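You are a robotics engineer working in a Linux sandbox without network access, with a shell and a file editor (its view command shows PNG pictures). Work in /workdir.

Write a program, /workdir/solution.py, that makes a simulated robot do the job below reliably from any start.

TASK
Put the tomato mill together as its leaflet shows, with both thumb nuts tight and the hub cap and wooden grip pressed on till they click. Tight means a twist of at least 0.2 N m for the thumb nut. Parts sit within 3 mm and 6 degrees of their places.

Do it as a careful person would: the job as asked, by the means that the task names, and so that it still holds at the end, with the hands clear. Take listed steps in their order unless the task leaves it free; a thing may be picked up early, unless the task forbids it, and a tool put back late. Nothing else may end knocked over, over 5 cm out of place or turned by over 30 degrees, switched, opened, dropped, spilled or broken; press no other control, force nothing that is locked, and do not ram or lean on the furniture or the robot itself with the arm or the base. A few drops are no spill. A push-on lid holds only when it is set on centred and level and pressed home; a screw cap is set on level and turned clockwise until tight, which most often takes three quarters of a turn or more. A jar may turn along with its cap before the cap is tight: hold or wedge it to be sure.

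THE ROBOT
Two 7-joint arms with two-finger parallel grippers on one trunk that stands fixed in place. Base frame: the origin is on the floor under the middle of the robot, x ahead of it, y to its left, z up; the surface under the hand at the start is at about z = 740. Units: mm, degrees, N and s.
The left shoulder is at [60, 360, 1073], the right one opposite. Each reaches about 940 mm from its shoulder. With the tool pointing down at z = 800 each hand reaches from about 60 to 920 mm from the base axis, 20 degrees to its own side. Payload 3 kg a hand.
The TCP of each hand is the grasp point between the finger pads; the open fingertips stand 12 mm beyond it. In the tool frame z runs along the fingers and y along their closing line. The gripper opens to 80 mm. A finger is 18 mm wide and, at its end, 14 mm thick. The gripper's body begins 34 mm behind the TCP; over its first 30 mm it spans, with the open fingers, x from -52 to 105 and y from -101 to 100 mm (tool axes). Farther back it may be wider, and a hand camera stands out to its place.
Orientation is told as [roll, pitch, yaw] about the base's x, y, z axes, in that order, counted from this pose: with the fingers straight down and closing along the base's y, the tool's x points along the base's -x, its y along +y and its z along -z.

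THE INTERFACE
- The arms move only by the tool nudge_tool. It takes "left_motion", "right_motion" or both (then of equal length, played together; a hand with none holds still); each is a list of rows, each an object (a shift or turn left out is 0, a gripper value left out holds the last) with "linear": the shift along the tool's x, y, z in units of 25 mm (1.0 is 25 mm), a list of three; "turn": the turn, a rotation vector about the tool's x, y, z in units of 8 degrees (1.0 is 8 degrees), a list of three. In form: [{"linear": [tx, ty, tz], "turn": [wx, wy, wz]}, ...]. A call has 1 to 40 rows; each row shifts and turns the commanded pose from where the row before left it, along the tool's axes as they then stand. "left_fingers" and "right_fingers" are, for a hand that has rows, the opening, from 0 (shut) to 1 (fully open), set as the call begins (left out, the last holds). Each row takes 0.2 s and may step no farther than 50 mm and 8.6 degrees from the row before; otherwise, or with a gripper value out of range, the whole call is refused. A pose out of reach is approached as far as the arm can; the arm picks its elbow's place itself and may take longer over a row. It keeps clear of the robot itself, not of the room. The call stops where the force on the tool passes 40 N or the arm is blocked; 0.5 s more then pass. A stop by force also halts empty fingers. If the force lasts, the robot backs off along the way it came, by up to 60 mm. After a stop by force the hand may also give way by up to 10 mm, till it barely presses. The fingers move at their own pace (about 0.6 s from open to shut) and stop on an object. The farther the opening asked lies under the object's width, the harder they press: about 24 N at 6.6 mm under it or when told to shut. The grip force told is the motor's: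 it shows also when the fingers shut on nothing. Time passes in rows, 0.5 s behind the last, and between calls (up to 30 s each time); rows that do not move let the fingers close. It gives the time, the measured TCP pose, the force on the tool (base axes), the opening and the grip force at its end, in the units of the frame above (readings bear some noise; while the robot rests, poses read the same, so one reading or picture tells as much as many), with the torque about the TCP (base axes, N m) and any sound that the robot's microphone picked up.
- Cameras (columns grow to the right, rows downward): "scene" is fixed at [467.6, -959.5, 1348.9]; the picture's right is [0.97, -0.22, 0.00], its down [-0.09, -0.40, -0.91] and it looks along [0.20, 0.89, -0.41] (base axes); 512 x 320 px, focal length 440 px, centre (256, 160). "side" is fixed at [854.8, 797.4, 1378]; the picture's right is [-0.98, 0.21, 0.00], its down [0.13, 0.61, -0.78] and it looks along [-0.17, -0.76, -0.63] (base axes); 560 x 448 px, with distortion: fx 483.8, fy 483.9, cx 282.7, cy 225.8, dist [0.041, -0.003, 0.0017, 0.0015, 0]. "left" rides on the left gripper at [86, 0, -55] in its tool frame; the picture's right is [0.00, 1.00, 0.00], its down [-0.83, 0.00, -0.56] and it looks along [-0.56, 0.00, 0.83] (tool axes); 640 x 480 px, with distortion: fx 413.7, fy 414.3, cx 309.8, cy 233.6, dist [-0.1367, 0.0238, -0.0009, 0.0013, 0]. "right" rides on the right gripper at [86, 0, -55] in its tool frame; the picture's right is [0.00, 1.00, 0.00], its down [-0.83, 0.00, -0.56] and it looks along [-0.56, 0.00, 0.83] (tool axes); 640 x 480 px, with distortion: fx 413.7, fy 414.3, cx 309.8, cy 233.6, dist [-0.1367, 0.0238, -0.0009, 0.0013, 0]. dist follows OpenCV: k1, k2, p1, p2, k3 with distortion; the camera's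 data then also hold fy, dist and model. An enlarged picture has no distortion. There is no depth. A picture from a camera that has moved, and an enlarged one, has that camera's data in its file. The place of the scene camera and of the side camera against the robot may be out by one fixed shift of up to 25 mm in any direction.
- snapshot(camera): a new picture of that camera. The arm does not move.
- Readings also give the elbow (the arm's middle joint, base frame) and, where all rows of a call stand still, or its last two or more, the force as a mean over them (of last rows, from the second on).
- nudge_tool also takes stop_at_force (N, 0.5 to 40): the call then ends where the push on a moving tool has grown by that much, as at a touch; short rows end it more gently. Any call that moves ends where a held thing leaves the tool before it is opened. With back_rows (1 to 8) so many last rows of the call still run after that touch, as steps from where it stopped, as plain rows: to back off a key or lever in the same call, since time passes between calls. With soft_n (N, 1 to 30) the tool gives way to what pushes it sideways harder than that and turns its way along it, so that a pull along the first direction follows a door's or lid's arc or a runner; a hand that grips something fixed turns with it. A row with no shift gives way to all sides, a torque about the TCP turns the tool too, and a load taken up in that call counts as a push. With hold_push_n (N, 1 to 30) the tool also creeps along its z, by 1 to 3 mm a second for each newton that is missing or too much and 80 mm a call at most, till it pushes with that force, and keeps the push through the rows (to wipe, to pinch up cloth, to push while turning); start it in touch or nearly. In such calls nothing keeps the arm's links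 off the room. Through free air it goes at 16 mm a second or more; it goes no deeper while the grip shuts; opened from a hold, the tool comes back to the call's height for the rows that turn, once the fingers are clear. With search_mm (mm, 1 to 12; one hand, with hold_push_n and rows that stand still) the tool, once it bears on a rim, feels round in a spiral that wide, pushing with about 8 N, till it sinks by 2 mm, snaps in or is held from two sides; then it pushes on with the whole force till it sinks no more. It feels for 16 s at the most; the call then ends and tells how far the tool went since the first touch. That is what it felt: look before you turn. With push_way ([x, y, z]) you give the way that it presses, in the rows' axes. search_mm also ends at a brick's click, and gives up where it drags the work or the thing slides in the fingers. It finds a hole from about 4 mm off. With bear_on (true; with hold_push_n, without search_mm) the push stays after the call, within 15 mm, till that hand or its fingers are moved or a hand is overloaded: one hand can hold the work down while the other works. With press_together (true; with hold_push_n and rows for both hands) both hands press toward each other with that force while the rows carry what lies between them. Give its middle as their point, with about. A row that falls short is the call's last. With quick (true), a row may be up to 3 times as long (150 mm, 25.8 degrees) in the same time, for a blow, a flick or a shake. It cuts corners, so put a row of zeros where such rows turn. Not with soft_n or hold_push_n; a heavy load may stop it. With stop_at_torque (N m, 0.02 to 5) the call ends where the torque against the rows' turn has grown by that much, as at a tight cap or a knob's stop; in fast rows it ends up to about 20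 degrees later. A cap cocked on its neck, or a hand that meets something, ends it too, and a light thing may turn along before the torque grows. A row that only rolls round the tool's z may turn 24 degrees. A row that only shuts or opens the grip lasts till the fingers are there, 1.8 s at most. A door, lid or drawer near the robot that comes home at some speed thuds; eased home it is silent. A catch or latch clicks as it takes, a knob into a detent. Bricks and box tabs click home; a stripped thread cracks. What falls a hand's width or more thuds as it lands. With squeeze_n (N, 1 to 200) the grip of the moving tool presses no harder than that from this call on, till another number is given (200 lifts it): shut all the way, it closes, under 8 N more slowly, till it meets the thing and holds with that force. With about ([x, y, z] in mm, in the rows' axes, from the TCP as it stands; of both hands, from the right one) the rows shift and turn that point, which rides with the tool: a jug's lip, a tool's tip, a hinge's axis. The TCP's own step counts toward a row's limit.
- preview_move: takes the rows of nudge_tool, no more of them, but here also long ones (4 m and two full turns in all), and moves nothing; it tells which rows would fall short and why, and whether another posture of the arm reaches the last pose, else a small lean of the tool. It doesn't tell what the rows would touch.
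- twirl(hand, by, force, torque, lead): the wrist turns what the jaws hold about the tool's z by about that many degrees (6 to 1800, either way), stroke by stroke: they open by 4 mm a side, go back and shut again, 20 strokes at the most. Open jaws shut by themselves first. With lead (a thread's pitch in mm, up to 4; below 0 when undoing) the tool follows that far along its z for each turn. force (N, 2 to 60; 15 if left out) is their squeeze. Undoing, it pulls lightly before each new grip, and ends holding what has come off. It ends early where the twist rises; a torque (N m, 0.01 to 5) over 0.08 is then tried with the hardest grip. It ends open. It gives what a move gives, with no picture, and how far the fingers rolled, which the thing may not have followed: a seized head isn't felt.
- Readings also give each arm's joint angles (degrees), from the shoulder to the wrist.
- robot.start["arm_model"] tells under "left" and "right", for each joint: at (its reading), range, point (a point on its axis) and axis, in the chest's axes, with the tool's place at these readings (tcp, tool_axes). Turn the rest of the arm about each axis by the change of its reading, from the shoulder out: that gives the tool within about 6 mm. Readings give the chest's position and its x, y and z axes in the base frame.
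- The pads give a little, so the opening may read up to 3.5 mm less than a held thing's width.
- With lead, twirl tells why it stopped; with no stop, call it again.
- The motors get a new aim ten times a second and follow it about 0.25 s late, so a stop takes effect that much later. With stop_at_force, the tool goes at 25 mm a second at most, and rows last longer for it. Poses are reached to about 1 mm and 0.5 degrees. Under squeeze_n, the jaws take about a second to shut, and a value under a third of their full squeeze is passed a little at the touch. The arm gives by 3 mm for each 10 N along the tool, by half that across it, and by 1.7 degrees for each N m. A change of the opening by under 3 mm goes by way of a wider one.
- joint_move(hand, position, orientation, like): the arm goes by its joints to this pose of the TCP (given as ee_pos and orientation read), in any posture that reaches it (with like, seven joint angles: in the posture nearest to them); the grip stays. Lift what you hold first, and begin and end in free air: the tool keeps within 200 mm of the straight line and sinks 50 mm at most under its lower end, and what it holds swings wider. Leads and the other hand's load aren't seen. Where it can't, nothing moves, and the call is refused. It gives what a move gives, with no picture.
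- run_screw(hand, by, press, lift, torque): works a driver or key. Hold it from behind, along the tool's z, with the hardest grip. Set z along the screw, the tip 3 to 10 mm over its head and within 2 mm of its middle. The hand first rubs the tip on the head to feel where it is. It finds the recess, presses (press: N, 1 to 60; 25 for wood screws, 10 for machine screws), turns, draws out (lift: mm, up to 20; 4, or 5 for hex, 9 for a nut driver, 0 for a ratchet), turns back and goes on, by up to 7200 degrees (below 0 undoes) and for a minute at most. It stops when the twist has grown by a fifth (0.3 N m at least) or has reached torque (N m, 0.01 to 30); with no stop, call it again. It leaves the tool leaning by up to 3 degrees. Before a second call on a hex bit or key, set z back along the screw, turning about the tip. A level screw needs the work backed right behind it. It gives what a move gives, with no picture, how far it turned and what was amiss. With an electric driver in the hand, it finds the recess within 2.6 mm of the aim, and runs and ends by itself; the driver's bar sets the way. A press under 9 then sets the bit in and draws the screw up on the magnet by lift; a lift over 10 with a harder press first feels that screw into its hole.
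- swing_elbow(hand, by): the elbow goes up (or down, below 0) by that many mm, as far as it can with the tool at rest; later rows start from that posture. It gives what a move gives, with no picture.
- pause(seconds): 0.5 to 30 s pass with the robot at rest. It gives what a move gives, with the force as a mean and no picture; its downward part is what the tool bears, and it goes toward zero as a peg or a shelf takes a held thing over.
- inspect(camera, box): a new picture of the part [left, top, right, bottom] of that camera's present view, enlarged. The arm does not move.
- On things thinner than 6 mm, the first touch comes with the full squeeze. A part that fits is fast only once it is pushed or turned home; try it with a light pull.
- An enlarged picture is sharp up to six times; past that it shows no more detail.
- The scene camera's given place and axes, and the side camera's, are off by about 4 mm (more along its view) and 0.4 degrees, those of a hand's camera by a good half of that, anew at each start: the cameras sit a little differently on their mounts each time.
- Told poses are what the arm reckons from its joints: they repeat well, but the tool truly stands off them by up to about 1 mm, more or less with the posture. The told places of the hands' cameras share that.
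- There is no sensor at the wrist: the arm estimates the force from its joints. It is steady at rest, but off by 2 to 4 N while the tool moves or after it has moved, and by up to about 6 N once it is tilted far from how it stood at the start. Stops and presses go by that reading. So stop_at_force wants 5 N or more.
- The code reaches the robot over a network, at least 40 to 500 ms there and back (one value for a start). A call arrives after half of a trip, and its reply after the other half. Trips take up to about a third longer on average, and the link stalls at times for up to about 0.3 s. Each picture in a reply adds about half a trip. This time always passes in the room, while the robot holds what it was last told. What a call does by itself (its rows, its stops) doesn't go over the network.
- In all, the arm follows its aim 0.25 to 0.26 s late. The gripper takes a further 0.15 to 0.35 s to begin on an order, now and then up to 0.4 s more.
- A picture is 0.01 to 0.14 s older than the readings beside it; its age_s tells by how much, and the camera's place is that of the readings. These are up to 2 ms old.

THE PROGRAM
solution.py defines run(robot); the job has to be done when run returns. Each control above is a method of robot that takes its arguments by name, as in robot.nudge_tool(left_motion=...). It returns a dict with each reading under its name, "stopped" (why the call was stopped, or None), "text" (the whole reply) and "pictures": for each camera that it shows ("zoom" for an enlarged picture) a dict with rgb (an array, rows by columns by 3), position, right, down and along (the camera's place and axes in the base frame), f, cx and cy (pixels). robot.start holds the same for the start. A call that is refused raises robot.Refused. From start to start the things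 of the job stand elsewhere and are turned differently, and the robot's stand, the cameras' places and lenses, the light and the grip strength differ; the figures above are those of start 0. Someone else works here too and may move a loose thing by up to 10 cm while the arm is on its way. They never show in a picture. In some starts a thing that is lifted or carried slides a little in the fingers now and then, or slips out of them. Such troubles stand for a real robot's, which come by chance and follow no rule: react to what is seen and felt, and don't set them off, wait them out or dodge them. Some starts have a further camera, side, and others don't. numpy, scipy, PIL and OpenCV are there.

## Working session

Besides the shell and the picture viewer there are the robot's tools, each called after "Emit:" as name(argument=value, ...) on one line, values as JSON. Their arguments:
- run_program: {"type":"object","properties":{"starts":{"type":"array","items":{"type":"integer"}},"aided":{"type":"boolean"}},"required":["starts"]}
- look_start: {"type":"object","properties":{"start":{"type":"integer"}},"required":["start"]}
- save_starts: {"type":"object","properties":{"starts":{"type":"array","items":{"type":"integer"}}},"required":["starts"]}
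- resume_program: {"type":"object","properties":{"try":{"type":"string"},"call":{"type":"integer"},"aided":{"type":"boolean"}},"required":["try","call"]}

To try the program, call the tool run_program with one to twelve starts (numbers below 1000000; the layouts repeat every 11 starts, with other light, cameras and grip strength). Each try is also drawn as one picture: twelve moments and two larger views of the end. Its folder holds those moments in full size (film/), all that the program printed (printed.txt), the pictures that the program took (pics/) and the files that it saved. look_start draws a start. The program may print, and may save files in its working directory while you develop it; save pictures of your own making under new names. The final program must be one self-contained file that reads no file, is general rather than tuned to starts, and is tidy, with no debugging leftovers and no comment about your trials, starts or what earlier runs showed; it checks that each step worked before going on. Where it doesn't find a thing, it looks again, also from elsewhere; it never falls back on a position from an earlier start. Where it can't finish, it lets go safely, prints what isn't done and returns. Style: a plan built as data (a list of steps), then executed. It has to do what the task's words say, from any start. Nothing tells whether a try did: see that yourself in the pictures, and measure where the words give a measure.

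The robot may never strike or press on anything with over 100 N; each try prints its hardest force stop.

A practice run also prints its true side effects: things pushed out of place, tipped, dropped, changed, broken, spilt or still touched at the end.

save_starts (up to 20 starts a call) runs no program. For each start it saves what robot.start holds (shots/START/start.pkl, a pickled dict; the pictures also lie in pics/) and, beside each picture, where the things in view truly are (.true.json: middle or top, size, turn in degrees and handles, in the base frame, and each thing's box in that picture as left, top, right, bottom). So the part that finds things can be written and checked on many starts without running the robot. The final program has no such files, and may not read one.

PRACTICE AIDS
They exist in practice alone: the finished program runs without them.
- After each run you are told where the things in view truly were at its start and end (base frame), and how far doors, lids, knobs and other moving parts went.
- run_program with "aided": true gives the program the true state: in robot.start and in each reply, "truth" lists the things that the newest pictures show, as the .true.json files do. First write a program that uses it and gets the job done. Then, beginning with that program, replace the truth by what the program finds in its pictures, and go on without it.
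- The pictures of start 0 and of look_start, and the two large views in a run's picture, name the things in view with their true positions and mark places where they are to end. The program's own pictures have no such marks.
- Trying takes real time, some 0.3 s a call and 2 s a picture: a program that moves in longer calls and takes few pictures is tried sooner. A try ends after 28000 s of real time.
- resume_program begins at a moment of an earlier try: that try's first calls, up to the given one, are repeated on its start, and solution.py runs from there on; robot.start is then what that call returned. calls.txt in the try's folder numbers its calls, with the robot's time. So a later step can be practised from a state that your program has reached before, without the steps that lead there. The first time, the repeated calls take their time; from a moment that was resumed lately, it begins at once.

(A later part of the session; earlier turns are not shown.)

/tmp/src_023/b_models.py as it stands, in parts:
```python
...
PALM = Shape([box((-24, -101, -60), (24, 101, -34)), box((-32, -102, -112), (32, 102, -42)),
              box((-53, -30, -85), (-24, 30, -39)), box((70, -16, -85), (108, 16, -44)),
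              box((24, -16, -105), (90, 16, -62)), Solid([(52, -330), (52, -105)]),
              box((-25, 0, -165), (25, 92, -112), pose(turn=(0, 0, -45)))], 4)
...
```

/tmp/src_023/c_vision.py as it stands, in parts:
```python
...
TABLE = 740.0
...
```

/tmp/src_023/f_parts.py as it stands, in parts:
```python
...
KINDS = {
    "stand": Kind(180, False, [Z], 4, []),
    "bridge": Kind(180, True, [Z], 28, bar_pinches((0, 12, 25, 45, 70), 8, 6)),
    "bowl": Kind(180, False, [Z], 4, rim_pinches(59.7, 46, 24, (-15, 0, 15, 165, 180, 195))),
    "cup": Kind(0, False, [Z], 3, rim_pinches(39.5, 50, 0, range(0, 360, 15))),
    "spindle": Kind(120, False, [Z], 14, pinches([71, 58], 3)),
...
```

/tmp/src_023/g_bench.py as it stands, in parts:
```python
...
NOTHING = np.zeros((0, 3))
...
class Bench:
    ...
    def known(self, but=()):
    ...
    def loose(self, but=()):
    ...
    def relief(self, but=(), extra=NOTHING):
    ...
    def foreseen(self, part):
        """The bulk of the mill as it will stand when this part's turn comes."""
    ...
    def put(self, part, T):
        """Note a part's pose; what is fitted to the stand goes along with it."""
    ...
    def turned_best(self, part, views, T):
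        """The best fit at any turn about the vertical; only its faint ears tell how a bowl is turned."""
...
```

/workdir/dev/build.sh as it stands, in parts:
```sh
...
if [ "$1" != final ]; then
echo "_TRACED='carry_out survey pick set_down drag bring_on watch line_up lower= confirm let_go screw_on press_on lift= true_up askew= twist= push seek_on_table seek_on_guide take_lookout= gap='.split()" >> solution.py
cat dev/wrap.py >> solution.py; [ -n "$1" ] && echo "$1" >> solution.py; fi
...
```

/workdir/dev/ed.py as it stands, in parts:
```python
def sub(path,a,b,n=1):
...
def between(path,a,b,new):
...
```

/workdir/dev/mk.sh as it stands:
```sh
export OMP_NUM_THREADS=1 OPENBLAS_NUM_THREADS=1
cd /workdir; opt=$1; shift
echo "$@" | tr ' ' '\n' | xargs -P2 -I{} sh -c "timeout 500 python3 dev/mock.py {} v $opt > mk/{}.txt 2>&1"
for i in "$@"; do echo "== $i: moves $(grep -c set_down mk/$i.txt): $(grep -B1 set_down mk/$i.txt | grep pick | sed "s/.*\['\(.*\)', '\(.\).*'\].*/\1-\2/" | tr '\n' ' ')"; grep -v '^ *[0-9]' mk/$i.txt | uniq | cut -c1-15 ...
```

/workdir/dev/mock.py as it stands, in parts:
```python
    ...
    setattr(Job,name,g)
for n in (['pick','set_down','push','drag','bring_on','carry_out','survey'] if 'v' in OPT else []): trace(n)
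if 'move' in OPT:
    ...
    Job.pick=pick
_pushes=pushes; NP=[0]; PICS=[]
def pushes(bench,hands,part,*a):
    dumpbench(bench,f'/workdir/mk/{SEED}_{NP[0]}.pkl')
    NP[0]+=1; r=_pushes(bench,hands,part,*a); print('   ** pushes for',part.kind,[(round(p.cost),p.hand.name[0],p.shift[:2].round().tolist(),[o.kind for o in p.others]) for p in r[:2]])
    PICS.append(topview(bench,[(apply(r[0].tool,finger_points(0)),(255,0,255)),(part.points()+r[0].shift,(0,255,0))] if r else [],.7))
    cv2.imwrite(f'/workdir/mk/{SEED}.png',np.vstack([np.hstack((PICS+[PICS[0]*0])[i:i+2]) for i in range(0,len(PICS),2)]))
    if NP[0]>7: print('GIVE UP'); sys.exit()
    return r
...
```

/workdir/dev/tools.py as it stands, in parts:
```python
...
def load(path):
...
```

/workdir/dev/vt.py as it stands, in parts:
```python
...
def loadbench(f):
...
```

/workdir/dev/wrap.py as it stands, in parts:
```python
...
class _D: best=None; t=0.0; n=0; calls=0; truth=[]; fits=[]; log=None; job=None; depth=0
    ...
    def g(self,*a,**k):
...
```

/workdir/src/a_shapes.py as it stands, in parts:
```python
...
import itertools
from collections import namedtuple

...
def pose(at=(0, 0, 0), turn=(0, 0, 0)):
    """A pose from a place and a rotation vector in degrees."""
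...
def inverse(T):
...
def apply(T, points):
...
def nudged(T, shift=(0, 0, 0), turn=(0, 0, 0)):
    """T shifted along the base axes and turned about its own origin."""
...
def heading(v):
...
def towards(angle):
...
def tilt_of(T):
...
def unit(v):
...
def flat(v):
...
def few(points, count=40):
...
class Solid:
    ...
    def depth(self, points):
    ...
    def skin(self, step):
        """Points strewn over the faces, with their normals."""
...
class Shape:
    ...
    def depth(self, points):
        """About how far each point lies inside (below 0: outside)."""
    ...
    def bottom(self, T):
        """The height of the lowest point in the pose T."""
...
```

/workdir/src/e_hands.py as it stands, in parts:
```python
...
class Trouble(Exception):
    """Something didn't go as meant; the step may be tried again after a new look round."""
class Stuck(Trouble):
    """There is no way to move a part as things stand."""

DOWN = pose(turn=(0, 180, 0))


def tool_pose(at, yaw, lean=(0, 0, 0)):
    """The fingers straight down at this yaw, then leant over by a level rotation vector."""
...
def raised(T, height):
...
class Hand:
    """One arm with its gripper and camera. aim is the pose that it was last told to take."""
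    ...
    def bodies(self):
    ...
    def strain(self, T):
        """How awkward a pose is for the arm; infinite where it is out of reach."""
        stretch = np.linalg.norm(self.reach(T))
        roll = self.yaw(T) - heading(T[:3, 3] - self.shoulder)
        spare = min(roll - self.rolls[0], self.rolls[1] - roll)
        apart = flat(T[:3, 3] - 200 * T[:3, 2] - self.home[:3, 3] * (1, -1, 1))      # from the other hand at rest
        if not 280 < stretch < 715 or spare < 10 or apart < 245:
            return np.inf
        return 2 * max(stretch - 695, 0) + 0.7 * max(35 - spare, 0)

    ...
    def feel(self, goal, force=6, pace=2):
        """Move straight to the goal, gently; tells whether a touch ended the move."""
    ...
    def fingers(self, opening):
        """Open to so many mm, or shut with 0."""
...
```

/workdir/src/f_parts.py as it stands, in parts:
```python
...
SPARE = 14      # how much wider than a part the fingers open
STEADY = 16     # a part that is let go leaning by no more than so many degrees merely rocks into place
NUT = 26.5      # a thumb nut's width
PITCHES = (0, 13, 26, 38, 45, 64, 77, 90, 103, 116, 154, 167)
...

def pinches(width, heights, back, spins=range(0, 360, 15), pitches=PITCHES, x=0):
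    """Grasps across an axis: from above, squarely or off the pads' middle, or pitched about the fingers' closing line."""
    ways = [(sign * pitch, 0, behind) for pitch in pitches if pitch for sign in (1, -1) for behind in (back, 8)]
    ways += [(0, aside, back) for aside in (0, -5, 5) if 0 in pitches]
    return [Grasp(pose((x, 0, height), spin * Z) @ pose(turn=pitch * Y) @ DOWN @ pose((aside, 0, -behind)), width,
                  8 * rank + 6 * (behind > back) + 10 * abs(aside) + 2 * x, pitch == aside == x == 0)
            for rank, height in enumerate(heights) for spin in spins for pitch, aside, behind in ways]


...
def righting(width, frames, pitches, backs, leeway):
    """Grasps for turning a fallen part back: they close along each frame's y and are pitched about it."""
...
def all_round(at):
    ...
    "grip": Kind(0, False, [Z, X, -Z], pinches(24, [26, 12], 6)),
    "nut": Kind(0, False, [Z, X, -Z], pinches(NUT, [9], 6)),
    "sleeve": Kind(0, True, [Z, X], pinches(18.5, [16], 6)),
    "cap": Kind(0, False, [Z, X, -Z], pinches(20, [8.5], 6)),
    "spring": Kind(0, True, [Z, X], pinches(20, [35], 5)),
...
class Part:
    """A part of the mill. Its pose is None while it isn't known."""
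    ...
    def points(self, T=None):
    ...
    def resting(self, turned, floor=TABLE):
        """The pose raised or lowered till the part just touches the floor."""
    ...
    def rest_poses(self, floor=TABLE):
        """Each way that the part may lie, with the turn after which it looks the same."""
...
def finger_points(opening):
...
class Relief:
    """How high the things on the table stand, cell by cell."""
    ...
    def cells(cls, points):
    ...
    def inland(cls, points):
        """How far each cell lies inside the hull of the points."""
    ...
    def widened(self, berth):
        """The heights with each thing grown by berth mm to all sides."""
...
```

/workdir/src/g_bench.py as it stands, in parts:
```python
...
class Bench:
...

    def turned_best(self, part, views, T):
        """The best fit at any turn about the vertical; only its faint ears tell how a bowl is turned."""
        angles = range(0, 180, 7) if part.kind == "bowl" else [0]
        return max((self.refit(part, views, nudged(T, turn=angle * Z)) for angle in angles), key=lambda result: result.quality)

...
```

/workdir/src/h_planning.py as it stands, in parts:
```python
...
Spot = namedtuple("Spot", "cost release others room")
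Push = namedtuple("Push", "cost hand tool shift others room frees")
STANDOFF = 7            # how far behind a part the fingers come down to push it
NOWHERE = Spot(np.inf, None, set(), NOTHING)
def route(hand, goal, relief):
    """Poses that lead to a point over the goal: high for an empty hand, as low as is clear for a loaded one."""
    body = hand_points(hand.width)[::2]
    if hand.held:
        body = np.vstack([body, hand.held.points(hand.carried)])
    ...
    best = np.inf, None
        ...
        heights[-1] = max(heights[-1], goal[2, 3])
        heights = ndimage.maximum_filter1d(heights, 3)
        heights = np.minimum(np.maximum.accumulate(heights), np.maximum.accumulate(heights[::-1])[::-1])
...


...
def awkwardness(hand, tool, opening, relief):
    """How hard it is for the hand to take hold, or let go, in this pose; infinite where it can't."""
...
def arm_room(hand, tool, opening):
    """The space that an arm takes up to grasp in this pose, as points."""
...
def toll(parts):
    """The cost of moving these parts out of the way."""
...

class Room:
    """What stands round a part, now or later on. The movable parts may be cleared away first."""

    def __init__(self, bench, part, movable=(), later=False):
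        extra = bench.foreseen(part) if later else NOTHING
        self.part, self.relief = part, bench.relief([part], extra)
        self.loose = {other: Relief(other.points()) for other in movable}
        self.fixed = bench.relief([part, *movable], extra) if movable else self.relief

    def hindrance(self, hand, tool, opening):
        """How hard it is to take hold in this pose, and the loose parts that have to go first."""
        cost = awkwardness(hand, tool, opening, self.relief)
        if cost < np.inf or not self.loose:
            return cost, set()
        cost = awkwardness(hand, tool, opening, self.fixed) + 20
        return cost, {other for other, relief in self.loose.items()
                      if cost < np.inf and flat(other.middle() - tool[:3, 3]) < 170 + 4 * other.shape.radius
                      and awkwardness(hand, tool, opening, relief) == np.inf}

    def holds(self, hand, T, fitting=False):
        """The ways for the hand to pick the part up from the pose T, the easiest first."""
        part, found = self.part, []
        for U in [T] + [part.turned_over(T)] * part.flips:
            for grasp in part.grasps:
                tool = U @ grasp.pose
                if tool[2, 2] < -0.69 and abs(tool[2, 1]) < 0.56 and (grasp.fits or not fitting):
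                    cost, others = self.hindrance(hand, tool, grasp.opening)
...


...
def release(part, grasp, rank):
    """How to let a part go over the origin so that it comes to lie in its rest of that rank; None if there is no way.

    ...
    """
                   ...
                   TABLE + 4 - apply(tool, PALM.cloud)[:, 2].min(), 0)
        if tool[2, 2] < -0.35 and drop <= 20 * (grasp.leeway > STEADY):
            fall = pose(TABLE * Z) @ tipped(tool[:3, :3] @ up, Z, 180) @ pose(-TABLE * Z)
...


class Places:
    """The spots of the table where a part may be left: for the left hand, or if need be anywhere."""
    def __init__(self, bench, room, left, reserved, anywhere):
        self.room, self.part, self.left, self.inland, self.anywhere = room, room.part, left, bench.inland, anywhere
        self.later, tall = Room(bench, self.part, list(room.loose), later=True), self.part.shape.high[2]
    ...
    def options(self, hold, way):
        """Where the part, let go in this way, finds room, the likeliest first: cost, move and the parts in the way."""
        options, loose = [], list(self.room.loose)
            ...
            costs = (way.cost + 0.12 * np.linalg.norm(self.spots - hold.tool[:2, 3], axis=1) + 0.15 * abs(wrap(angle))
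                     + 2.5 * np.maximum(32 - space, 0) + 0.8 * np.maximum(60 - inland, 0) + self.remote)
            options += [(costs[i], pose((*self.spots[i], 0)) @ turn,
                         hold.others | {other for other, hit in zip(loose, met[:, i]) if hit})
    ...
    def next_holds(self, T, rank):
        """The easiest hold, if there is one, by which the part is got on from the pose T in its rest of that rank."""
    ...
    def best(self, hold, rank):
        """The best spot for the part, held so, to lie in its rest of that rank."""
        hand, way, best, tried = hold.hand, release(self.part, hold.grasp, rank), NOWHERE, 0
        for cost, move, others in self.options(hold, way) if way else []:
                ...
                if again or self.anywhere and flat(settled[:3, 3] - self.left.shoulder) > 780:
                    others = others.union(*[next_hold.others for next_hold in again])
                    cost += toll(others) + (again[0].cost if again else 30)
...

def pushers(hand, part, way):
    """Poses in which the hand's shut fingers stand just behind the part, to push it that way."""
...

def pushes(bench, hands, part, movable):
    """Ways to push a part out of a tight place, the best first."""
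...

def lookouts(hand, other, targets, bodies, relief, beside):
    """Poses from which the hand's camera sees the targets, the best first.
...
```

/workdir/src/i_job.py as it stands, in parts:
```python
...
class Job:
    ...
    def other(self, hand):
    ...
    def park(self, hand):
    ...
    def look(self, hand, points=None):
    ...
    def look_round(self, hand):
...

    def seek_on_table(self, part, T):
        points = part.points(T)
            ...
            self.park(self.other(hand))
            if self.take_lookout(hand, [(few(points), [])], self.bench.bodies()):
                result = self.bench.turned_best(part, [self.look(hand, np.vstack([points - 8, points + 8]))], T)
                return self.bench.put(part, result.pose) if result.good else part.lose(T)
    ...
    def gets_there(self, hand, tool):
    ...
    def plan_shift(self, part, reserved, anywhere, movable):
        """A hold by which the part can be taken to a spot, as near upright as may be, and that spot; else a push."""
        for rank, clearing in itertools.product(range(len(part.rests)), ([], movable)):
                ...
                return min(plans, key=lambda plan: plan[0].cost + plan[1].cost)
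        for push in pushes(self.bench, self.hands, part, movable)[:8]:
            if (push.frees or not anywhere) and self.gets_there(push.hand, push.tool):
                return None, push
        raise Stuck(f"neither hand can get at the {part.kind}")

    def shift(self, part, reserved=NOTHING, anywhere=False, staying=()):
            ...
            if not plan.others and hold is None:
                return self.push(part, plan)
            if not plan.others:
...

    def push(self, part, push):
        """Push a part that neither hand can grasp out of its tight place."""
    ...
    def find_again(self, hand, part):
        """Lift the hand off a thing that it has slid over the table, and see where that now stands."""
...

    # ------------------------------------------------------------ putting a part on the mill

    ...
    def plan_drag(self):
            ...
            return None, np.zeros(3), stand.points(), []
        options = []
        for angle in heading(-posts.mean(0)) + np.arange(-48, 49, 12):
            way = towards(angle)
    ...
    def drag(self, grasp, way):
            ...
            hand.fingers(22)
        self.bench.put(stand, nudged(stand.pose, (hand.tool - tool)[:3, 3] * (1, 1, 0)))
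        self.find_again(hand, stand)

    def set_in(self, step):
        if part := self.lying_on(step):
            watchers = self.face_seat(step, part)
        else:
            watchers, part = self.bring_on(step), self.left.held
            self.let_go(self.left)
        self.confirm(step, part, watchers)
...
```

```bash
cd /workdir; export OMP_NUM_THREADS=1 OPENBLAS_NUM_THREADS=1; cat > /tmp/q1.py <<'E'
exec(open('/workdir/dev/vt.py').read())
b=loadbench('/workdir/mk/201_0.pkl')
class R: start=pickle.load(open('/workdir/shots/0/start.pkl','rb'))
hands=[Hand(R,n,dict(R.start)) for n in('left','right')]
for h in hands: h.aim=h.home
part=[p for p in b.loose() if p.kind=='sieve'][0]
room=Room(b,part); pl=Places(b,room,hands[0],NOTHING,False)
h=room.holds(hands[1],part.pose)[0]; w=release(part,h.grasp,0)
n=0
for cost,move,oth in pl.options(h,w):
    tool=move@w.tool; more,_=room.hindrance(h.hand,tool,h.grasp.opening)
    if more<np.inf:
        n+=1
        ag=pl.next_holds(move@w.settled,0)
        if n<20 or ag: print(n,round(cost),(move@w.settled)[:3,3].round(),round(more),len(ag))
        if ag: break
print([ (g.fits,g.cost) for g in part.grasps][:40])
E
python3 /tmp/q1.py; cat /tmp/src_023/f_parts.py | sed -n 1,70p
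```

```text
1 57 [ 621. -189.  740.] 10 0
2 60 [ 621. -189.  740.] 24 0
3 60 [ 621. -189.  740.] 10 0
4 63 [ 621. -189.  740.] 10 0
5 65 [ 611. -179.  740.] 10 0
6 66 [ 611. -189.  740.] 10 0
7 66 [ 621. -189.  740.] 10 0
8 66 [ 611. -199.  740.] 11 0
9 69 [ 611. -189.  740.] 24 0
10 69 [ 611. -189.  740.] 10 0
11 69 [ 621. -189.  740.] 26 0
12 69 [ 621. -189.  740.] 10 0
13 69 [ 611. -199.  740.] 25 0
14 69 [ 611. -199.  740.] 10 0
15 72 [ 611. -189.  740.] 10 0
16 72 [ 621. -189.  740.] 12 0
17 72 [ 621. -189.  740.] 10 0
18 72 [ 611. -199.  740.] 10 0
19 74 [ 621. -189.  740.] 10 0
107 113 [ 631. -159.  740.] 10 1
[(False, 0), (False, 6), (False, 0), (False, 6), (False, 0), (False, 6), (False, 0), (False, 6), (False, 0), (False, 6), (False, 0), (False, 6), (False, 0), (False, 6), (False, 0), (False, 6), (True, 0), (False, 50), (False, 50), (False, 0), (False, 6), (False, 0), (False, 6), (False, 0), (False, 6), (False, 0), (False, 6), (False, 0), (False, 6), (False, 0), (False, 6), (False, 0), (False, 6), (False, 0), (False, 6), (True, 0), (False, 50), (False, 50), (False, 0), (False, 6)]


# ---------------------------------------------------------------- the parts and how they are held

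Grasp = namedtuple("Grasp", "pose cost fits")       # the tool's pose in the part's frame; fits: good for fitting it
# period: the turn about its axis that brings a part back to the same look (0: round); flips: both ends are
# alike; rests: the directions in its own frame that may point up when it lies on the table, the right one first.
Kind = namedtuple("Kind", "period flips rests width grasps")
PITCHES = (0, 13, 26, 38, 45, 64, 77, 90, 103, 116, 154, 167)


def pinches(heights, back, spins=range(0, 360, 15), pitches=PITCHES):
    """Grasps across a part's axis, from above or pitched about the line that the fingers close on."""
    return [Grasp(pose((0, 0, height), (0, 0, spin)) @ pose(turn=(0, sign * pitch, 0)) @ DOWN @ pose((0, 0, -behind)),
                  8 * rank + 6 * (behind > back), pitch == 0)
            for rank, height in enumerate(heights) for spin in spins for pitch in pitches
            for sign in ((1, -1) if pitch else (1,)) for behind in ((back, 8) if pitch else (back,))]


def bar_pinches(offsets, height, back):
    """Grasps across a bar, at its middle or, when that can't be got at, farther along."""
    return [Grasp(pose((sign * offset, 0, height), (0, sign * pitch, 0)) @ DOWN @ pose((0, 0, -back), (0, 0, flip)),
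                  1.3 * offset + pitch, offset == pitch == 0)
            for offset in offsets for sign in (1, -1) for pitch in PITCHES[:5] for flip in (0, 180)]


def rim_pinches(radius, height, lean, spins):
    """Grasps of a wall from above."""
    return [Grasp(pose(turn=(0, 0, spin)) @ pose((0, radius, height), (-lean, 0, 0)) @ DOWN @ pose(turn=(0, 0, flip)),
                  0, True) for spin in spins for flip in (0, 180)]


KINDS = {
    "stand": Kind(180, False, [Z], 4, []),
    "bridge": Kind(180, True, [Z], 28, bar_pinches((0, 12, 25, 45, 70), 8, 6)),
    "bowl": Kind(180, False, [Z], 4, rim_pinches(59.7, 46, 24, (-15, 0, 15, 165, 180, 195))),
    "cup": Kind(0, False, [Z], 3, rim_pinches(39.5, 50, 0, range(0, 360, 15))),
    "spindle": Kind(120, False, [Z], 14, pinches([71, 58], 3)),
    "sieve": Kind(0, False, [Z], 11, pinches([17], 3, pitches=PITCHES[:5])),
    "crank": Kind(360, False, [Z], 24.5, pinches([9.5], 6, (-30, -15, 0, 15, 30, 150, 165, 180, 195, 210), PITCHES[:3])),
    "grip": Kind(0, False, [Z, X, -Z], 24, pinches([26, 12], 6)),
    "nut": Kind(0, False, [Z, X, -Z], 26.5, pinches([9], 6)),
    "sleeve": Kind(0, True, [Z, X], 18.5, pinches([16], 6)),
    "cap": Kind(0, False, [Z, X, -Z], 20, pinches([8.5], 6)),
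    "spring": Kind(0, True, [Z, X], 20, pinches([35], 5)),
}
CORES = {"bowl": 65, "crank": 16}       # the radius of a round body that tells nothing of a part's turn
DROOPS = {"crank": 3}                   # by about how many degrees a fitted part hangs down in its play
SPARE = 14      # how much wider than a part the fingers open


class Part:
    """A part of the mill. Its pose is None while it isn't known."""

    def __init__(self, kind):
        self.kind, self.shape = kind, SHAPES[kind]
        self.period, self.flips, self.rests, self.width, self.grasps = KINDS[kind]
        self.pose, self.fitted, self.clicked = None, False, False
        self.decoys = []        # places where it was looked for in vain

    def points(self, T=None):
        return apply(self.pose if T is None else T, self.shape.cloud)

    def middle(self):
        return apply(self.pose, self.shape.middle)

    def lose(self, T):
        """Note that the part isn't in the pose T, where it was thought to be."""
        self.pose = None
        self.decoys.append(apply(T, self.shape.middle))
```

View /workdir/v/a.png

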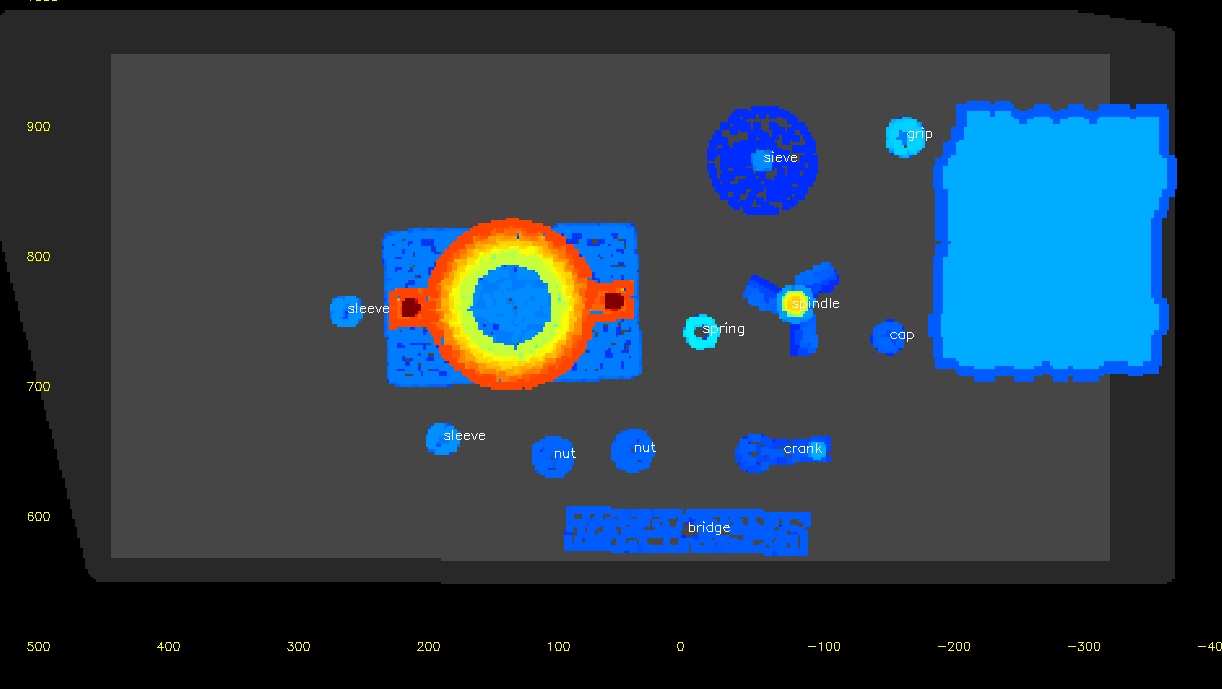

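```bash
cd /workdir; export OMP_NUM_THREADS=1 OPENBLAS_NUM_THREADS=1; cat dev/ed.py; cat > /tmp/e.py <<'E'
exec(open('/workdir/dev/ed.py').read())
between('h_planning.py','        spots = Relief.LOW + Relief.CELL','    def options(','''        spots = Relief.LOW + Relief.CELL * (np.argwhere((self.inland > 25)[::5, ::5]) * 5 + 0.5)
        remote = ((np.linalg.norm(spots - left.shoulder[:2], axis=1) > 785)
                  | (np.linalg.norm(spots - left.home[:2, 3] * (1, -1), axis=1) < APART))
        self.spots, self.remote = spots[~remote | anywhere], remote[~remote | anywhere]

''')
E
python3 - <<'E'
print(open('/workdir/dev/ed.py').read())
E
cat > /tmp/q2.py <<'E'
exec(open('/workdir/dev/vt.py').read())
for kind in KINDS:
    P=Part(kind)
    for rank,(T,_) in enumerate(P.rest_poses()):
        if rank==0: continue
        out={}
        for g in P.grasps:
            tool=T@g.pose
            if tool[2,2]<-0.69 and abs(tool[2,1])<0.56:
                f=apply(tool,finger_points(round(g.opening)))[:,2].min()-TABLE; p=apply(tool,PALM.cloud)[:,2].min()-TABLE
                if f>0.8 and p>3.5:
                    for r in range(rank):
                        w=release(P,g,r)
                        if w: out.setdefault(r,[]).append((round(180-tilt_of(tool)),round(w.cost),round(180-tilt_of(w.tool)),round(g.cost),round(np.degrees(np.arcsin(abs(tool[2,1]))))))
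        print(kind,rank,{r:(len(v),sorted(set(v),key=lambda x:x[1]+x[3]+x[4])[:7]) for r,v in out.items()})
E
python3 /tmp/q2.py; python3 /tmp/pd.py 203_0 nut
```

```text
def sub(path,a,b,n=1):
    path='/workdir/src/'+path; s=open(path).read(); assert s.count(a)==n or (n==0 and a in s),(path,a,s.count(a))
    open(path,'w').write(s.replace(a,b))
def between(path,a,b,new):
    path='/workdir/src/'+path; s=open(path).read(); i=s.index(a); j=s.index(b,i+1) if b else len(s)
    open(path,'w').write(s[:i]+new+s[j:])
def sub(path,a,b,n=1):
    path='/workdir/src/'+path; s=open(path).read(); assert s.count(a)==n or (n==0 and a in s),(path,a,s.count(a))
    open(path,'w').write(s.replace(a,b))
def between(path,a,b,new):
    path='/workdir/src/'+path; s=open(path).read(); i=s.index(a); j=s.index(b,i+1) if b else len(s)
    open(path,'w').write(s[:i]+new+s[j:])

bridge 1 {0: (24, [(13, 98, 42, 71, 0), (13, 112, 34, 71, 0), (13, 115, 34, 71, 0), (0, 137, 34, 71, 0)])}
cup 1 {0: (10, [(42, 0, 48, 64, 0), (42, 12, 42, 64, 0), (44, 0, 48, 64, 15), (44, 12, 42, 64, 15)])}
spindle 1 {0: (7, [(39, 12, 58, 6, 0), (39, 22, 53, 0, 0), (26, 22, 66, 0, 0), (39, 22, 53, 6, 0), (26, 22, 66, 6, 0), (26, 32, 61, 6, 0)])}
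sieve 1 {0: (18, [(35, 112, 62, 72, 0), (37, 112, 62, 72, 7), (25, 128, 64, 72, 0), (45, 128, 44, 72, 0), (46, 128, 44, 72, 7), (27, 128, 64, 72, 7), (31, 128, 64, 72, 13)])}
crank 1 {0: (3, [(20, 48, 46, 71, 0), (20, 51, 46, 68, 0), (40, 48, 26, 71, 0)])}
crank 2 {0: (3, [(40, 48, 26, 71, 0), (20, 51, 46, 68, 0), (20, 48, 46, 71, 0)])}
crank 3 {0: (5, [(44, 144, 48, 66, 0), (29, 144, 63, 66, 0), (44, 176, 48, 66, 0), (29, 193, 63, 66, 0)]), 1: (14, [(29, 112, 38, 66, 0), (44, 112, 39, 66, 0), (26, 120, 33, 66, 0), (26, 121, 33, 66, 0), (44, 127, 39, 66, 0), (29, 128, 30, 66, 0), (26, 128, 25, 66, 0)]), 2: (14, [(29, 112, 38, 66, 0), (44, 112, 39, 66, 0), (26, 120, 33, 66, 0), (26, 121, 33, 66, 0), (44, 127, 39, 66, 0), (29, 128, 30, 66, 0), (26, 128, 25, 66, 0)])}
grip 1 {0: (9, [(26, 12, 58, 0, 0), (26, 12, 58, 6, 0), (45, 22, 34, 0, 0), (45, 22, 34, 6, 0), (13, 32, 61, 6, 0), (45, 32, 29, 8, 0), (26, 32, 48, 8, 0)])}
grip 2 {1: (72, [(26, 32, 48, 6, 0), (26, 32, 48, 8, 0), (26, 32, 48, 14, 0)])}
nut 1 {}
nut 2 {}
sleeve 1 {0: (1, [(26, 32, 48, 6, 0)])}
cap 1 {}
cap 2 {}
spring 1 {0: (3, [(26, 0, 64, 6, 0), (13, 22, 66, 0, 0), (13, 22, 66, 6, 0)])}
[626. 112. 753.] 90.00000052331418
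clearing False 2 0.1s
  rank 0 0
  rank 1 2
      left 15 w 26.5 lean 26 [] rel 0 26 opts 16106 spot inf 2.5s
      left 21 w 26.5 lean 26 [] rel 0 26 opts 16106 spot inf 2.8s
  rank 2 0
clearing True 2 0.1s
  rank 0 0
  rank 1 2
      left 15 w 26.5 lean 26 [] rel 0 26 opts 17451 spot inf 4.0s
      left 21 w 26.5 lean 26 [] rel 0 26 opts 17451 spot inf 4.6s
  rank 2 0
```

```bash
cd /workdir; export OMP_NUM_THREADS=1 OPENBLAS_NUM_THREADS=1; cat >> /tmp/e.py <<'E'
sub('e_hands.py','''DOWN = pose(turn=(0, 180, 0))
''','''DOWN = pose(turn=(0, 180, 0))
APART = 245     # how far a wrist keeps from the other hand at rest
''')
sub('e_hands.py',' or apart < 245:',' or apart < APART:')
sub('e_hands.py','''(1, -1, 1))      # from the other hand at rest''','''(1, -1, 1))''')
sub('h_planning.py','''0.8 * np.maximum(60 - inland, 0) + self.remote)
            options += [(costs[i], pose(''','''0.8 * np.maximum(60 - inland, 0) + toll([self.part]) * self.remote)
            options += [(costs[i], i, pose(''')
sub('h_planning.py','the likeliest first: cost, move and the parts in the way','the likeliest first: cost, spot, move, parts in the way')
sub('h_planning.py','self.room, self.part, self.left, self.inland, self.anywhere = room, room.part, left, bench.inland, anywhere','self.room, self.part, self.left, self.inland = room, room.part, left, bench.inland')
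between('h_planning.py','        hand, way, best, tried = hold.hand','                    others = others.union','''        hand, way, best, tried = hold.hand, release(self.part, hold.grasp, rank), NOWHERE, Counter()
        for cost, i, move, others in self.options(hold, way) if way else []:
            if cost + toll(others) >= best.cost or len(tried) > 60:
                break
            if tried[i] > (2 if self.part.period or rank else 0):
                continue
            tool, settled = move @ way.tool, move @ way.settled
            more, crowd = self.room.hindrance(hand, tool, hold.grasp.opening)
            cost, others = cost + more + 0.1 * abs(hand.yaw(tool) - hand.yaw(hold.tool)), others | crowd
            if cost + toll(others) < best.cost:
                again = self.next_holds(settled, rank)
                tried[i] += not again
                if again or self.remote[i]:
''')
sub('a_shapes.py','from collections import namedtuple','from collections import Counter, namedtuple')
# leeways
sub('f_parts.py','pitches=PITCHES, x=0):','pitches=PITCHES, x=0, leeway=STEADY):')
sub('f_parts.py','pitch == aside == x == 0)','pitch == aside == x == 0, leeway)')
sub('f_parts.py','pinches(NUT, [9], 6))','pinches(NUT, [9], 6, leeway=48))')
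sub('f_parts.py','pinches(18.5, [16], 6))','pinches(18.5, [16], 6, leeway=24))')
sub('f_parts.py','pinches(20, [8.5], 6))','pinches(20, [8.5], 6, leeway=40))')
sub('h_planning.py','''    options = []
    for lean in (0, 6, 11, *range(STEADY, grasp.leeway + 1, 8)):''','''    options, leeway = [], grasp.leeway if part.period or rank == 0 else STEADY
    for lean in (0, 6, 11, *range(STEADY, leeway + 1, 8)):''')
sub('h_planning.py','drop <= 20 * (grasp.leeway > STEADY):','drop <= (20 if leeway > 3 * STEADY else 4):')
# pulls
sub('h_planning.py','Push = namedtuple("Push", "cost hand tool shift others room frees")','Shove = namedtuple("Shove", "cost hand tool opening shift others room frees")')
between('h_planning.py','class Room:','    def holds(','''class Room:
    """What stands round a part, now or later on. The movable parts may be cleared away first.

    A hand that comes in level may pass under the mill's bowl.
    """

    def __init__(self, bench, part, movable=(), later=False, level=False):
        extra = bench.foreseen(part) if later else NOTHING
        self.eaves = [other for other in bench.known(bench.loose()) if level and other.kind == "bowl"]
        self.part, self.relief = part, bench.relief([part, *self.eaves], extra)
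        self.loose = {other: Relief(other.points()) for other in movable}
        self.fixed = bench.relief([part, *self.eaves, *movable], extra) if movable else self.relief

    def hindrance(self, hand, tool, opening):
        """How hard it is to take hold in this pose, and the loose parts that have to go first."""
        if any(bowl.shape.depth(apply(inverse(bowl.pose) @ tool, PALM.cloud)).max() > -4 for bowl in self.eaves):
            return np.inf, set()
        cost = awkwardness(hand, tool, opening, self.relief)
        if cost < np.inf or not self.loose:
            return cost, set()
        cost = awkwardness(hand, tool, opening, self.fixed) + 20
        return cost, {other for other, relief in self.loose.items()
                      if cost < np.inf and flat(other.middle() - tool[:3, 3]) < 170 + 4 * other.shape.radius
                      and awkwardness(hand, tool, opening, relief) == np.inf}

''')
between('h_planning.py','def pushers(','def lookouts(','''def shovers(hand, part, way):
    """Poses and openings for sliding a part that way: the fingers shut behind it to push, or astride it to pull."""
    middle = apply(part.pose, part.shape.skin.mean(0)) * (1, 1, 0) + max(part.shape.bottom(part.pose), TABLE) * Z
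    outward, across = unit((middle - hand.shoulder) * (1, 1, 0)), np.cross(Z, way)
    along, aside, up = ((part.points() - middle) @ np.c_[way, across, Z]).T
    rear, opening = along[(up < 14) & (np.abs(aside) < 14)].min(initial=0), round(np.ptp(aside)) + SPARE
    ways = [(0, yaw, lean) for yaw in range(0, 360, 90) for lean in (0 * Z, 26 * way, 26 * outward, 42 * outward)]
    ways += [(opening, yaw, -lean * way) for yaw in (0, 180) for lean in (0, 28, 38, 47) if opening <= 80]
    for opening, yaw, lean in ways:
        tool = tool_pose((0, 0, 0), heading(way) + yaw, np.cross(lean, Z))
        tips = apply(tool, finger_points(opening))
        tips = tips[tips[:, 2] < tips[:, 2].min() + 11]
        offset = ((aside.min() + aside.max()) / 2 * across - (tips @ way).mean() * way if opening
                  else (rear - STANDOFF - (tips @ way).max()) * way)
        yield nudged(tool, middle + offset + (3 - tips[:, 2].min()) * Z), opening


def shoves(bench, hands, part, movable):
    """Ways to slide a part out of a tight place, the best first."""
    room, under, found = Room(bench, part, movable), Room(bench, part, movable, level=True), []
    touching = lambda relief, shift, berth: np.mean(relief.widened(berth)[Relief.cells(part.points() + shift)] > TABLE)

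    def farther(shove, shift, room):
        travel = shift + unit(shift) * STANDOFF * (not shove.opening)
        cost, others = room.hindrance(shove.hand, nudged(shove.tool, travel), shove.opening)
        met = {other for other, relief in room.loose.items() if touching(relief, shift, 4) > touching(relief, 0, 4)}
        return shove._replace(cost=max(shove.cost, cost), shift=shift, others=shove.others | others | met)

    itself = Relief(part.points())
    for angle in heading(bench.mill[:3, 0]) + np.arange(0, 360, 15):
        going = [Shove(cost + 30 * (not opening), hand, tool, opening, None, others, None, False)
                 for hand in hands for tool, opening in shovers(hand, part, towards(angle))
                 if awkwardness(hand, tool, opening, itself) < np.inf
                 for cost, others in [(under if opening else room).hindrance(hand, tool, opening)]]
        for shift in np.outer(range(20, 121, 20), towards(angle)):
            going = [farther(shove, shift, under) for shove in going if shove.cost < np.inf]
            if (not going or touching(room.fixed, shift, 4) > touching(room.fixed, 0, 4)
                    or bench.inland[Relief.cells(part.points() + shift)].min() < 10):
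                break
            best = min((farther(shove, shift, room) for shove in going), key=lambda shove: shove.cost + toll(shove.others))
            if best.cost < np.inf and not touching(room.fixed, shift, 0):
                after = [hold.cost + toll(hold.others | best.others) for hand in hands
                         for hold in room.holds(hand, part.resting(nudged(part.pose, shift)))]
                cost = best.cost + min(after, default=2000 + toll(best.others)) + 0.3 * flat(shift)
                space = np.vstack([arm_room(best.hand, best.tool, best.opening), part.points()])
                found.append(best._replace(cost=cost + 100 * touching(room.fixed, shift, 44), frees=bool(after),
                                           room=np.vstack([space + share * shift for share in (0, 0.5, 1)])))
    return sorted(found, key=lambda shove: shove.cost)


''')
between('i_job.py','        for push in pushes(','        raise Stuck(f"neither','''        for shove in shoves(self.bench, self.hands, part, movable)[:8]:
            if (shove.frees or not anywhere) and self.gets_there(shove.hand, shove.tool):
                return None, shove
''')
sub('i_job.py','and that spot; else a push."""','and that spot; else a shove."""')
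sub('i_job.py','return self.push(part, plan)','return self.shove(part, plan)')
between('i_job.py','    def push(self','    # ------------------------------------------------------------ putting a part on the mill','''    def shove(self, part, shove):
        """Slide a part that neither hand can pick up out of its tight place. To pull it, the hand comes in level."""
        hand, grasp, way = shove.hand, inverse(part.pose) @ shove.tool, unit(shove.shift)
        entry, slack = (shove.shift, 0) if shove.opening else (0, STANDOFF)
        self.park(self.other(hand))
        self.travel(hand, nudged(shove.tool, entry), 80)
        self.look_round(hand)
        hand.fingers(shove.opening)
        tool, T = part.pose @ grasp, part.pose
        hand.move([raised(nudged(tool, entry), height) for height in (45, 22)], 25)
        if not hand.feel(nudged(tool, entry), 8, 3):
            if shove.opening:
                hand.feel(tool, 8, 4)
                hand.fingers(0)
            start = hand.tool
            hand.feel(nudged(tool, shove.shift + slack * way + Z), 12, 4)
            T = part.resting(nudged(T, way * max(way @ (hand.tool - start)[:3, 3] - slack, 0)))
            hand.feel(nudged(hand.aim, (T - part.pose)[2, 3] * Z - slack / 2 * way), 8, 4)
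            hand.fingers(shove.opening)
        hand.move([raised(hand.aim, 45)], 15)
        self.bench.put(part, T)
        self.seek_on_table(part, T, range(-60, 61, 12))
        if part.pose is None:
            raise Trouble(f"the {part.kind} can't be seen where it was slid to")

''')
sub('i_job.py','''        self.bench.put(stand, nudged(stand.pose, (hand.tool - tool)[:3, 3] * (1, 1, 0)))
        self.find_again(hand, stand)
''','''        self.bench.put(stand, nudged(stand.pose, (hand.tool - tool)[:3, 3] * (1, 1, 0)))
        hand.move([raised(hand.aim, 60)], 15)
        self.travel(hand, hand.aim, 80)
        result = self.bench.turned_best(stand, [self.look(hand)], stand.pose, (0, -4, 4))
        if not result.good:
            stand.pose = None
            raise Trouble("the stand can't be seen where it was slid to")
        self.bench.put(stand, result.pose)
''')
sub('i_job.py','def seek_on_table(self, part, T):','def seek_on_table(self, part, T, angles=(0,)):')
sub('i_job.py','[(few(points), [])], self.bench.bodies()):\n                result = self.bench.turned_best(part, [self.look(hand, np.vstack([points - 8, points + 8]))], T)','[(few(points), [])], self.bench.bodies([part])):\n                result = self.bench.turned_best(part, [self.look(hand, np.vstack([points - 8, points + 8]))], T, angles)')
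between('g_bench.py','    def turned_best','        return max((self.refit','''    def turned_best(self, part, views, T, angles=(0,)):
        """The best fit at these turns about the vertical; a bowl's faint ears are looked for all round."""
        angles = range(0, 180, 7) if part.kind == "bowl" else angles
''')
sub('h_planning.py','heights = ndimage.maximum_filter1d(heights, 3)','heights = ndimage.maximum_filter1d(heights, 5 if hand.held else 3)')
E
python3 /tmp/e.py; sed -i "s/_pushes=pushes/_pushes=shoves/; s/^def pushes(/def shoves(/; s/'set_down','push'/'set_down','shove'/; s/(round(p.cost),p.hand.name\[0\],/(round(p.cost),p.hand.name[0],p.opening,round(180-tilt_of(p.tool)),/; s/finger_points(0)),(255,0,255)/finger_points(r[0].opening)),(255,0,255)/" dev/mock.py; sed -i 's/twist= push/twist= shove/' dev/build.sh; python3 /tmp/q2.py | cut -c1-200; grep -n "def best_fit" -A6 src/c_vision.py; grep -n "class Fit" -A16 src/c_vision.py
```

```text
bridge 1 {0: (24, [(13, 98, 42, 71, 0), (13, 112, 34, 71, 0), (13, 115, 34, 71, 0), (0, 137, 34, 71, 0)])}
cup 1 {0: (10, [(42, 0, 48, 64, 0), (42, 12, 42, 64, 0), (44, 0, 48, 64, 15), (44, 12, 42, 64, 15)])}
spindle 1 {0: (7, [(39, 12, 58, 6, 0), (39, 22, 53, 0, 0), (26, 22, 66, 0, 0), (39, 22, 53, 6, 0), (26, 22, 66, 6, 0), (26, 32, 61, 6, 0)])}
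sieve 1 {0: (18, [(35, 112, 62, 72, 0), (37, 112, 62, 72, 7), (25, 128, 64, 72, 0), (45, 128, 44, 72, 0), (46, 128, 44, 72, 7), (27, 128, 64, 72, 7), (31, 128, 64, 72, 13)])}
crank 1 {0: (3, [(20, 48, 46, 71, 0), (20, 51, 46, 68, 0), (40, 48, 26, 71, 0)])}
crank 2 {0: (3, [(40, 48, 26, 71, 0), (20, 51, 46, 68, 0), (20, 48, 46, 71, 0)])}
crank 3 {0: (5, [(44, 144, 48, 66, 0), (29, 144, 63, 66, 0), (44, 176, 48, 66, 0), (29, 193, 63, 66, 0)]), 1: (14, [(29, 112, 38, 66, 0), (44, 112, 39, 66, 0), (26, 120, 33, 66, 0), (26, 121, 33, 66, 
grip 1 {0: (10, [(26, 12, 58, 0, 0), (26, 12, 58, 6, 0), (45, 22, 34, 0, 0), (45, 22, 34, 6, 0), (13, 32, 61, 0, 0), (13, 32, 61, 6, 0), (45, 32, 29, 8, 0)])}
grip 2 {1: (72, [(26, 32, 48, 6, 0), (26, 32, 53, 8, 0), (26, 28, 53, 14, 0)])}
nut 1 {0: (12, [(45, 37, 29, 0, 0), (45, 32, 29, 6, 0), (26, 39, 48, 0, 0), (26, 35, 48, 6, 0), (13, 64, 45, 0, 0), (13, 64, 45, 6, 0), (26, 80, 24, 0, 0)])}
nut 2 {}
sleeve 1 {0: (4, [(26, 24, 53, 6, 0), (26, 43, 48, 6, 0), (13, 50, 53, 0, 0), (13, 48, 53, 6, 0)])}
cap 1 {0: (6, [(26, 35, 48, 6, 0), (13, 64, 45, 0, 0), (13, 64, 45, 6, 0), (26, 80, 24, 6, 0), (0, 88, 50, 0, 0), (0, 84, 50, 6, 0)])}
cap 2 {}
spring 1 {0: (4, [(26, 0, 64, 6, 0), (13, 22, 66, 0, 0), (13, 22, 66, 6, 0), (26, 43, 48, 6, 0)])}
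241:def best_fit(results):
242-    return max(results, key=lambda result: result.quality)
243-
244-
245-def find_mount(views):
246-    """Where the camera truly sits on the hand, from the fingers' edges in its pictures."""
247-    share = np.linspace(0, 1, 14)[:, None, None]
102:class Fit(namedtuple("Fit", "pose edges colour shown")):
103-    """A fitted pose, the shares of its edges that were found and of its colours that match, and how much of it shows."""
104-
105-    @property
106-    def quality(self):
107-        return self.edges * min(1.0, self.colour / 0.3)
108-
109-    @property
110-    def good(self):
111-        return self.quality > 0.38 and self.shown > 0.04
112-
113-
114-def profiles(view, points, ways, span):
115-    """Edge strength across each model edge, within span mm, and how a shift of the point moves across it."""
116-    spots = view.project(points)
117-    slopes = np.stack([view.project(points + 0.1 * axis) - spots for axis in (X, Y, Z)], -1) / 0.1
118-    along = np.einsum("nij,nj->ni", slopes, ways)
```

```bash
cd /workdir; export OMP_NUM_THREADS=1 OPENBLAS_NUM_THREADS=1; cat > /tmp/e.py <<'E'
exec(open('/workdir/dev/ed.py').read())
sub('f_parts.py','pinches(NUT, [9], 6, leeway=48))','pinches(NUT, [9], 6, leeway=48) + righting(NUT, all_round(-3 * Z), [152], [0], 48))')
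sub('f_parts.py','pinches(20, [8.5], 6, leeway=40))','pinches(20, [8.5], 6, leeway=40) + righting(20, all_round(-3 * Z), [152], [0], 40))')
E
python3 /tmp/e.py; python3 /tmp/q2.py | cut -c1-200 | grep "nut\|cap"; time sh dev/mk.sh slip 200 201 202 203 205 206
```

```text
nut 1 {0: (12, [(45, 37, 29, 0, 0), (45, 32, 29, 6, 0), (26, 39, 48, 0, 0), (26, 35, 48, 6, 0), (13, 64, 45, 0, 0), (13, 64, 45, 6, 0), (26, 80, 24, 0, 0)])}
nut 2 {1: (24, [(28, 32, 46, 60, 0)])}
cap 1 {0: (6, [(26, 35, 48, 6, 0), (13, 64, 45, 0, 0), (13, 64, 45, 6, 0), (26, 80, 24, 6, 0), (0, 88, 50, 0, 0), (0, 84, 50, 6, 0)])}
cap 2 {1: (24, [(28, 39, 46, 60, 0)])}
== 200: moves 9: bridge-l spindle-r grip-r sleeve-l sieve-r spring-r bridge-l cap-r 
   ** slip cap [712. -67. 754.] -1.0
   !! dropped cap 2.3
START 2 time 1013 calls 551 pics 135 cpu 94 fitted 13
== 201: moves 12: bridge-l sieve-r spindle-r sleeve-l sleeve-l spring-r nut-r crank-r crank-r crank-r grip-r cap-r 
   ** slip nut [618. 122. 740.] 1.0
   ** slip crank [661. -61. 755.] -1.0
   ** slip crank [731. -50. 752.] 0.0
START 3 time 1212 calls 665 pics 160 cpu 94 fitted 13
== 202: moves 8: sieve-r spindle-r spring-r nut-r nut-l grip-r 
   ** slip bridge [ 560. -109.  740.] 1.0
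   ** slip sleeve [685. 115. 740.] 1.0
   ** pushes for sleeve [(26, 'l', 33, 28, [-40.0, -4.0], []), (29, 'l', 33, 28, [-37.0, 16.0], [])]
   ** slip spring [751. -72. 740.] 1.0
   ** slip nut [656.  19. 754.] -1.0
START 4 time 1112 calls 600 pics 152 cpu 120 fitted 13
== 203: moves 10: bridge-l spindle-r nut-l sieve-r spindle-r spring-r grip-r 
   ** slip spindle [ 597. -158.  767.] -0.0
   ** slip nut [600. 129. 753.] 0.0
   !! dropped nut 3.5
   !! strain right [620.  63. 771.] 168 50
   !! strain right [620.  63. 780.] 168 50
   !! strain right [620.  63. 789.] 168 50
   !! strain right [620.  63. 798.] 168 50
   !! strain right [620.  63. 837.] 168 50
   !! strain right [620.  63. 877.] 168 50
   !! strain right [620.  63. 916.] 168 50
   !! strain right [620.  63. 955.] 168 50
   ** slip grip [ 770. -149.  740.] 1.0
== 205: moves 8: bridge-l spindle-r spindle-l cap-r sieve-r sleeve-r spring-r grip-r 
   ** slip sleeve [680.  83. 740.] 1.0
   ** pushes for sleeve [(120, 'l', 33, 28, [-20.0, -2.0], []), (126, 'l', 33, 28, [-19.0, -7.0], [])]
START 7 time 1043 calls 558 pics 134 cpu 105 fitted 13
== 206: moves 9: bridge-l spindle-r sieve-r spindle-r sleeve-l spring-r grip-r cap-r cap-r 
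   ** slip sleeve [667. 221. 749.] 0.0
   ** pushes for sleeve [(14, 'l', 42, 0, [-16.0, 12.0], []), (14, 'l', 39, 0, [-19.0, 7.0], [])]
   ** slip cap [ 720. -107.  750.] 0.0
START 8 time 1105 calls 600 pics 145 cpu 109 fitted 13
real	5m40.895s
user	10m39.892s
sys	0m2.277s
```

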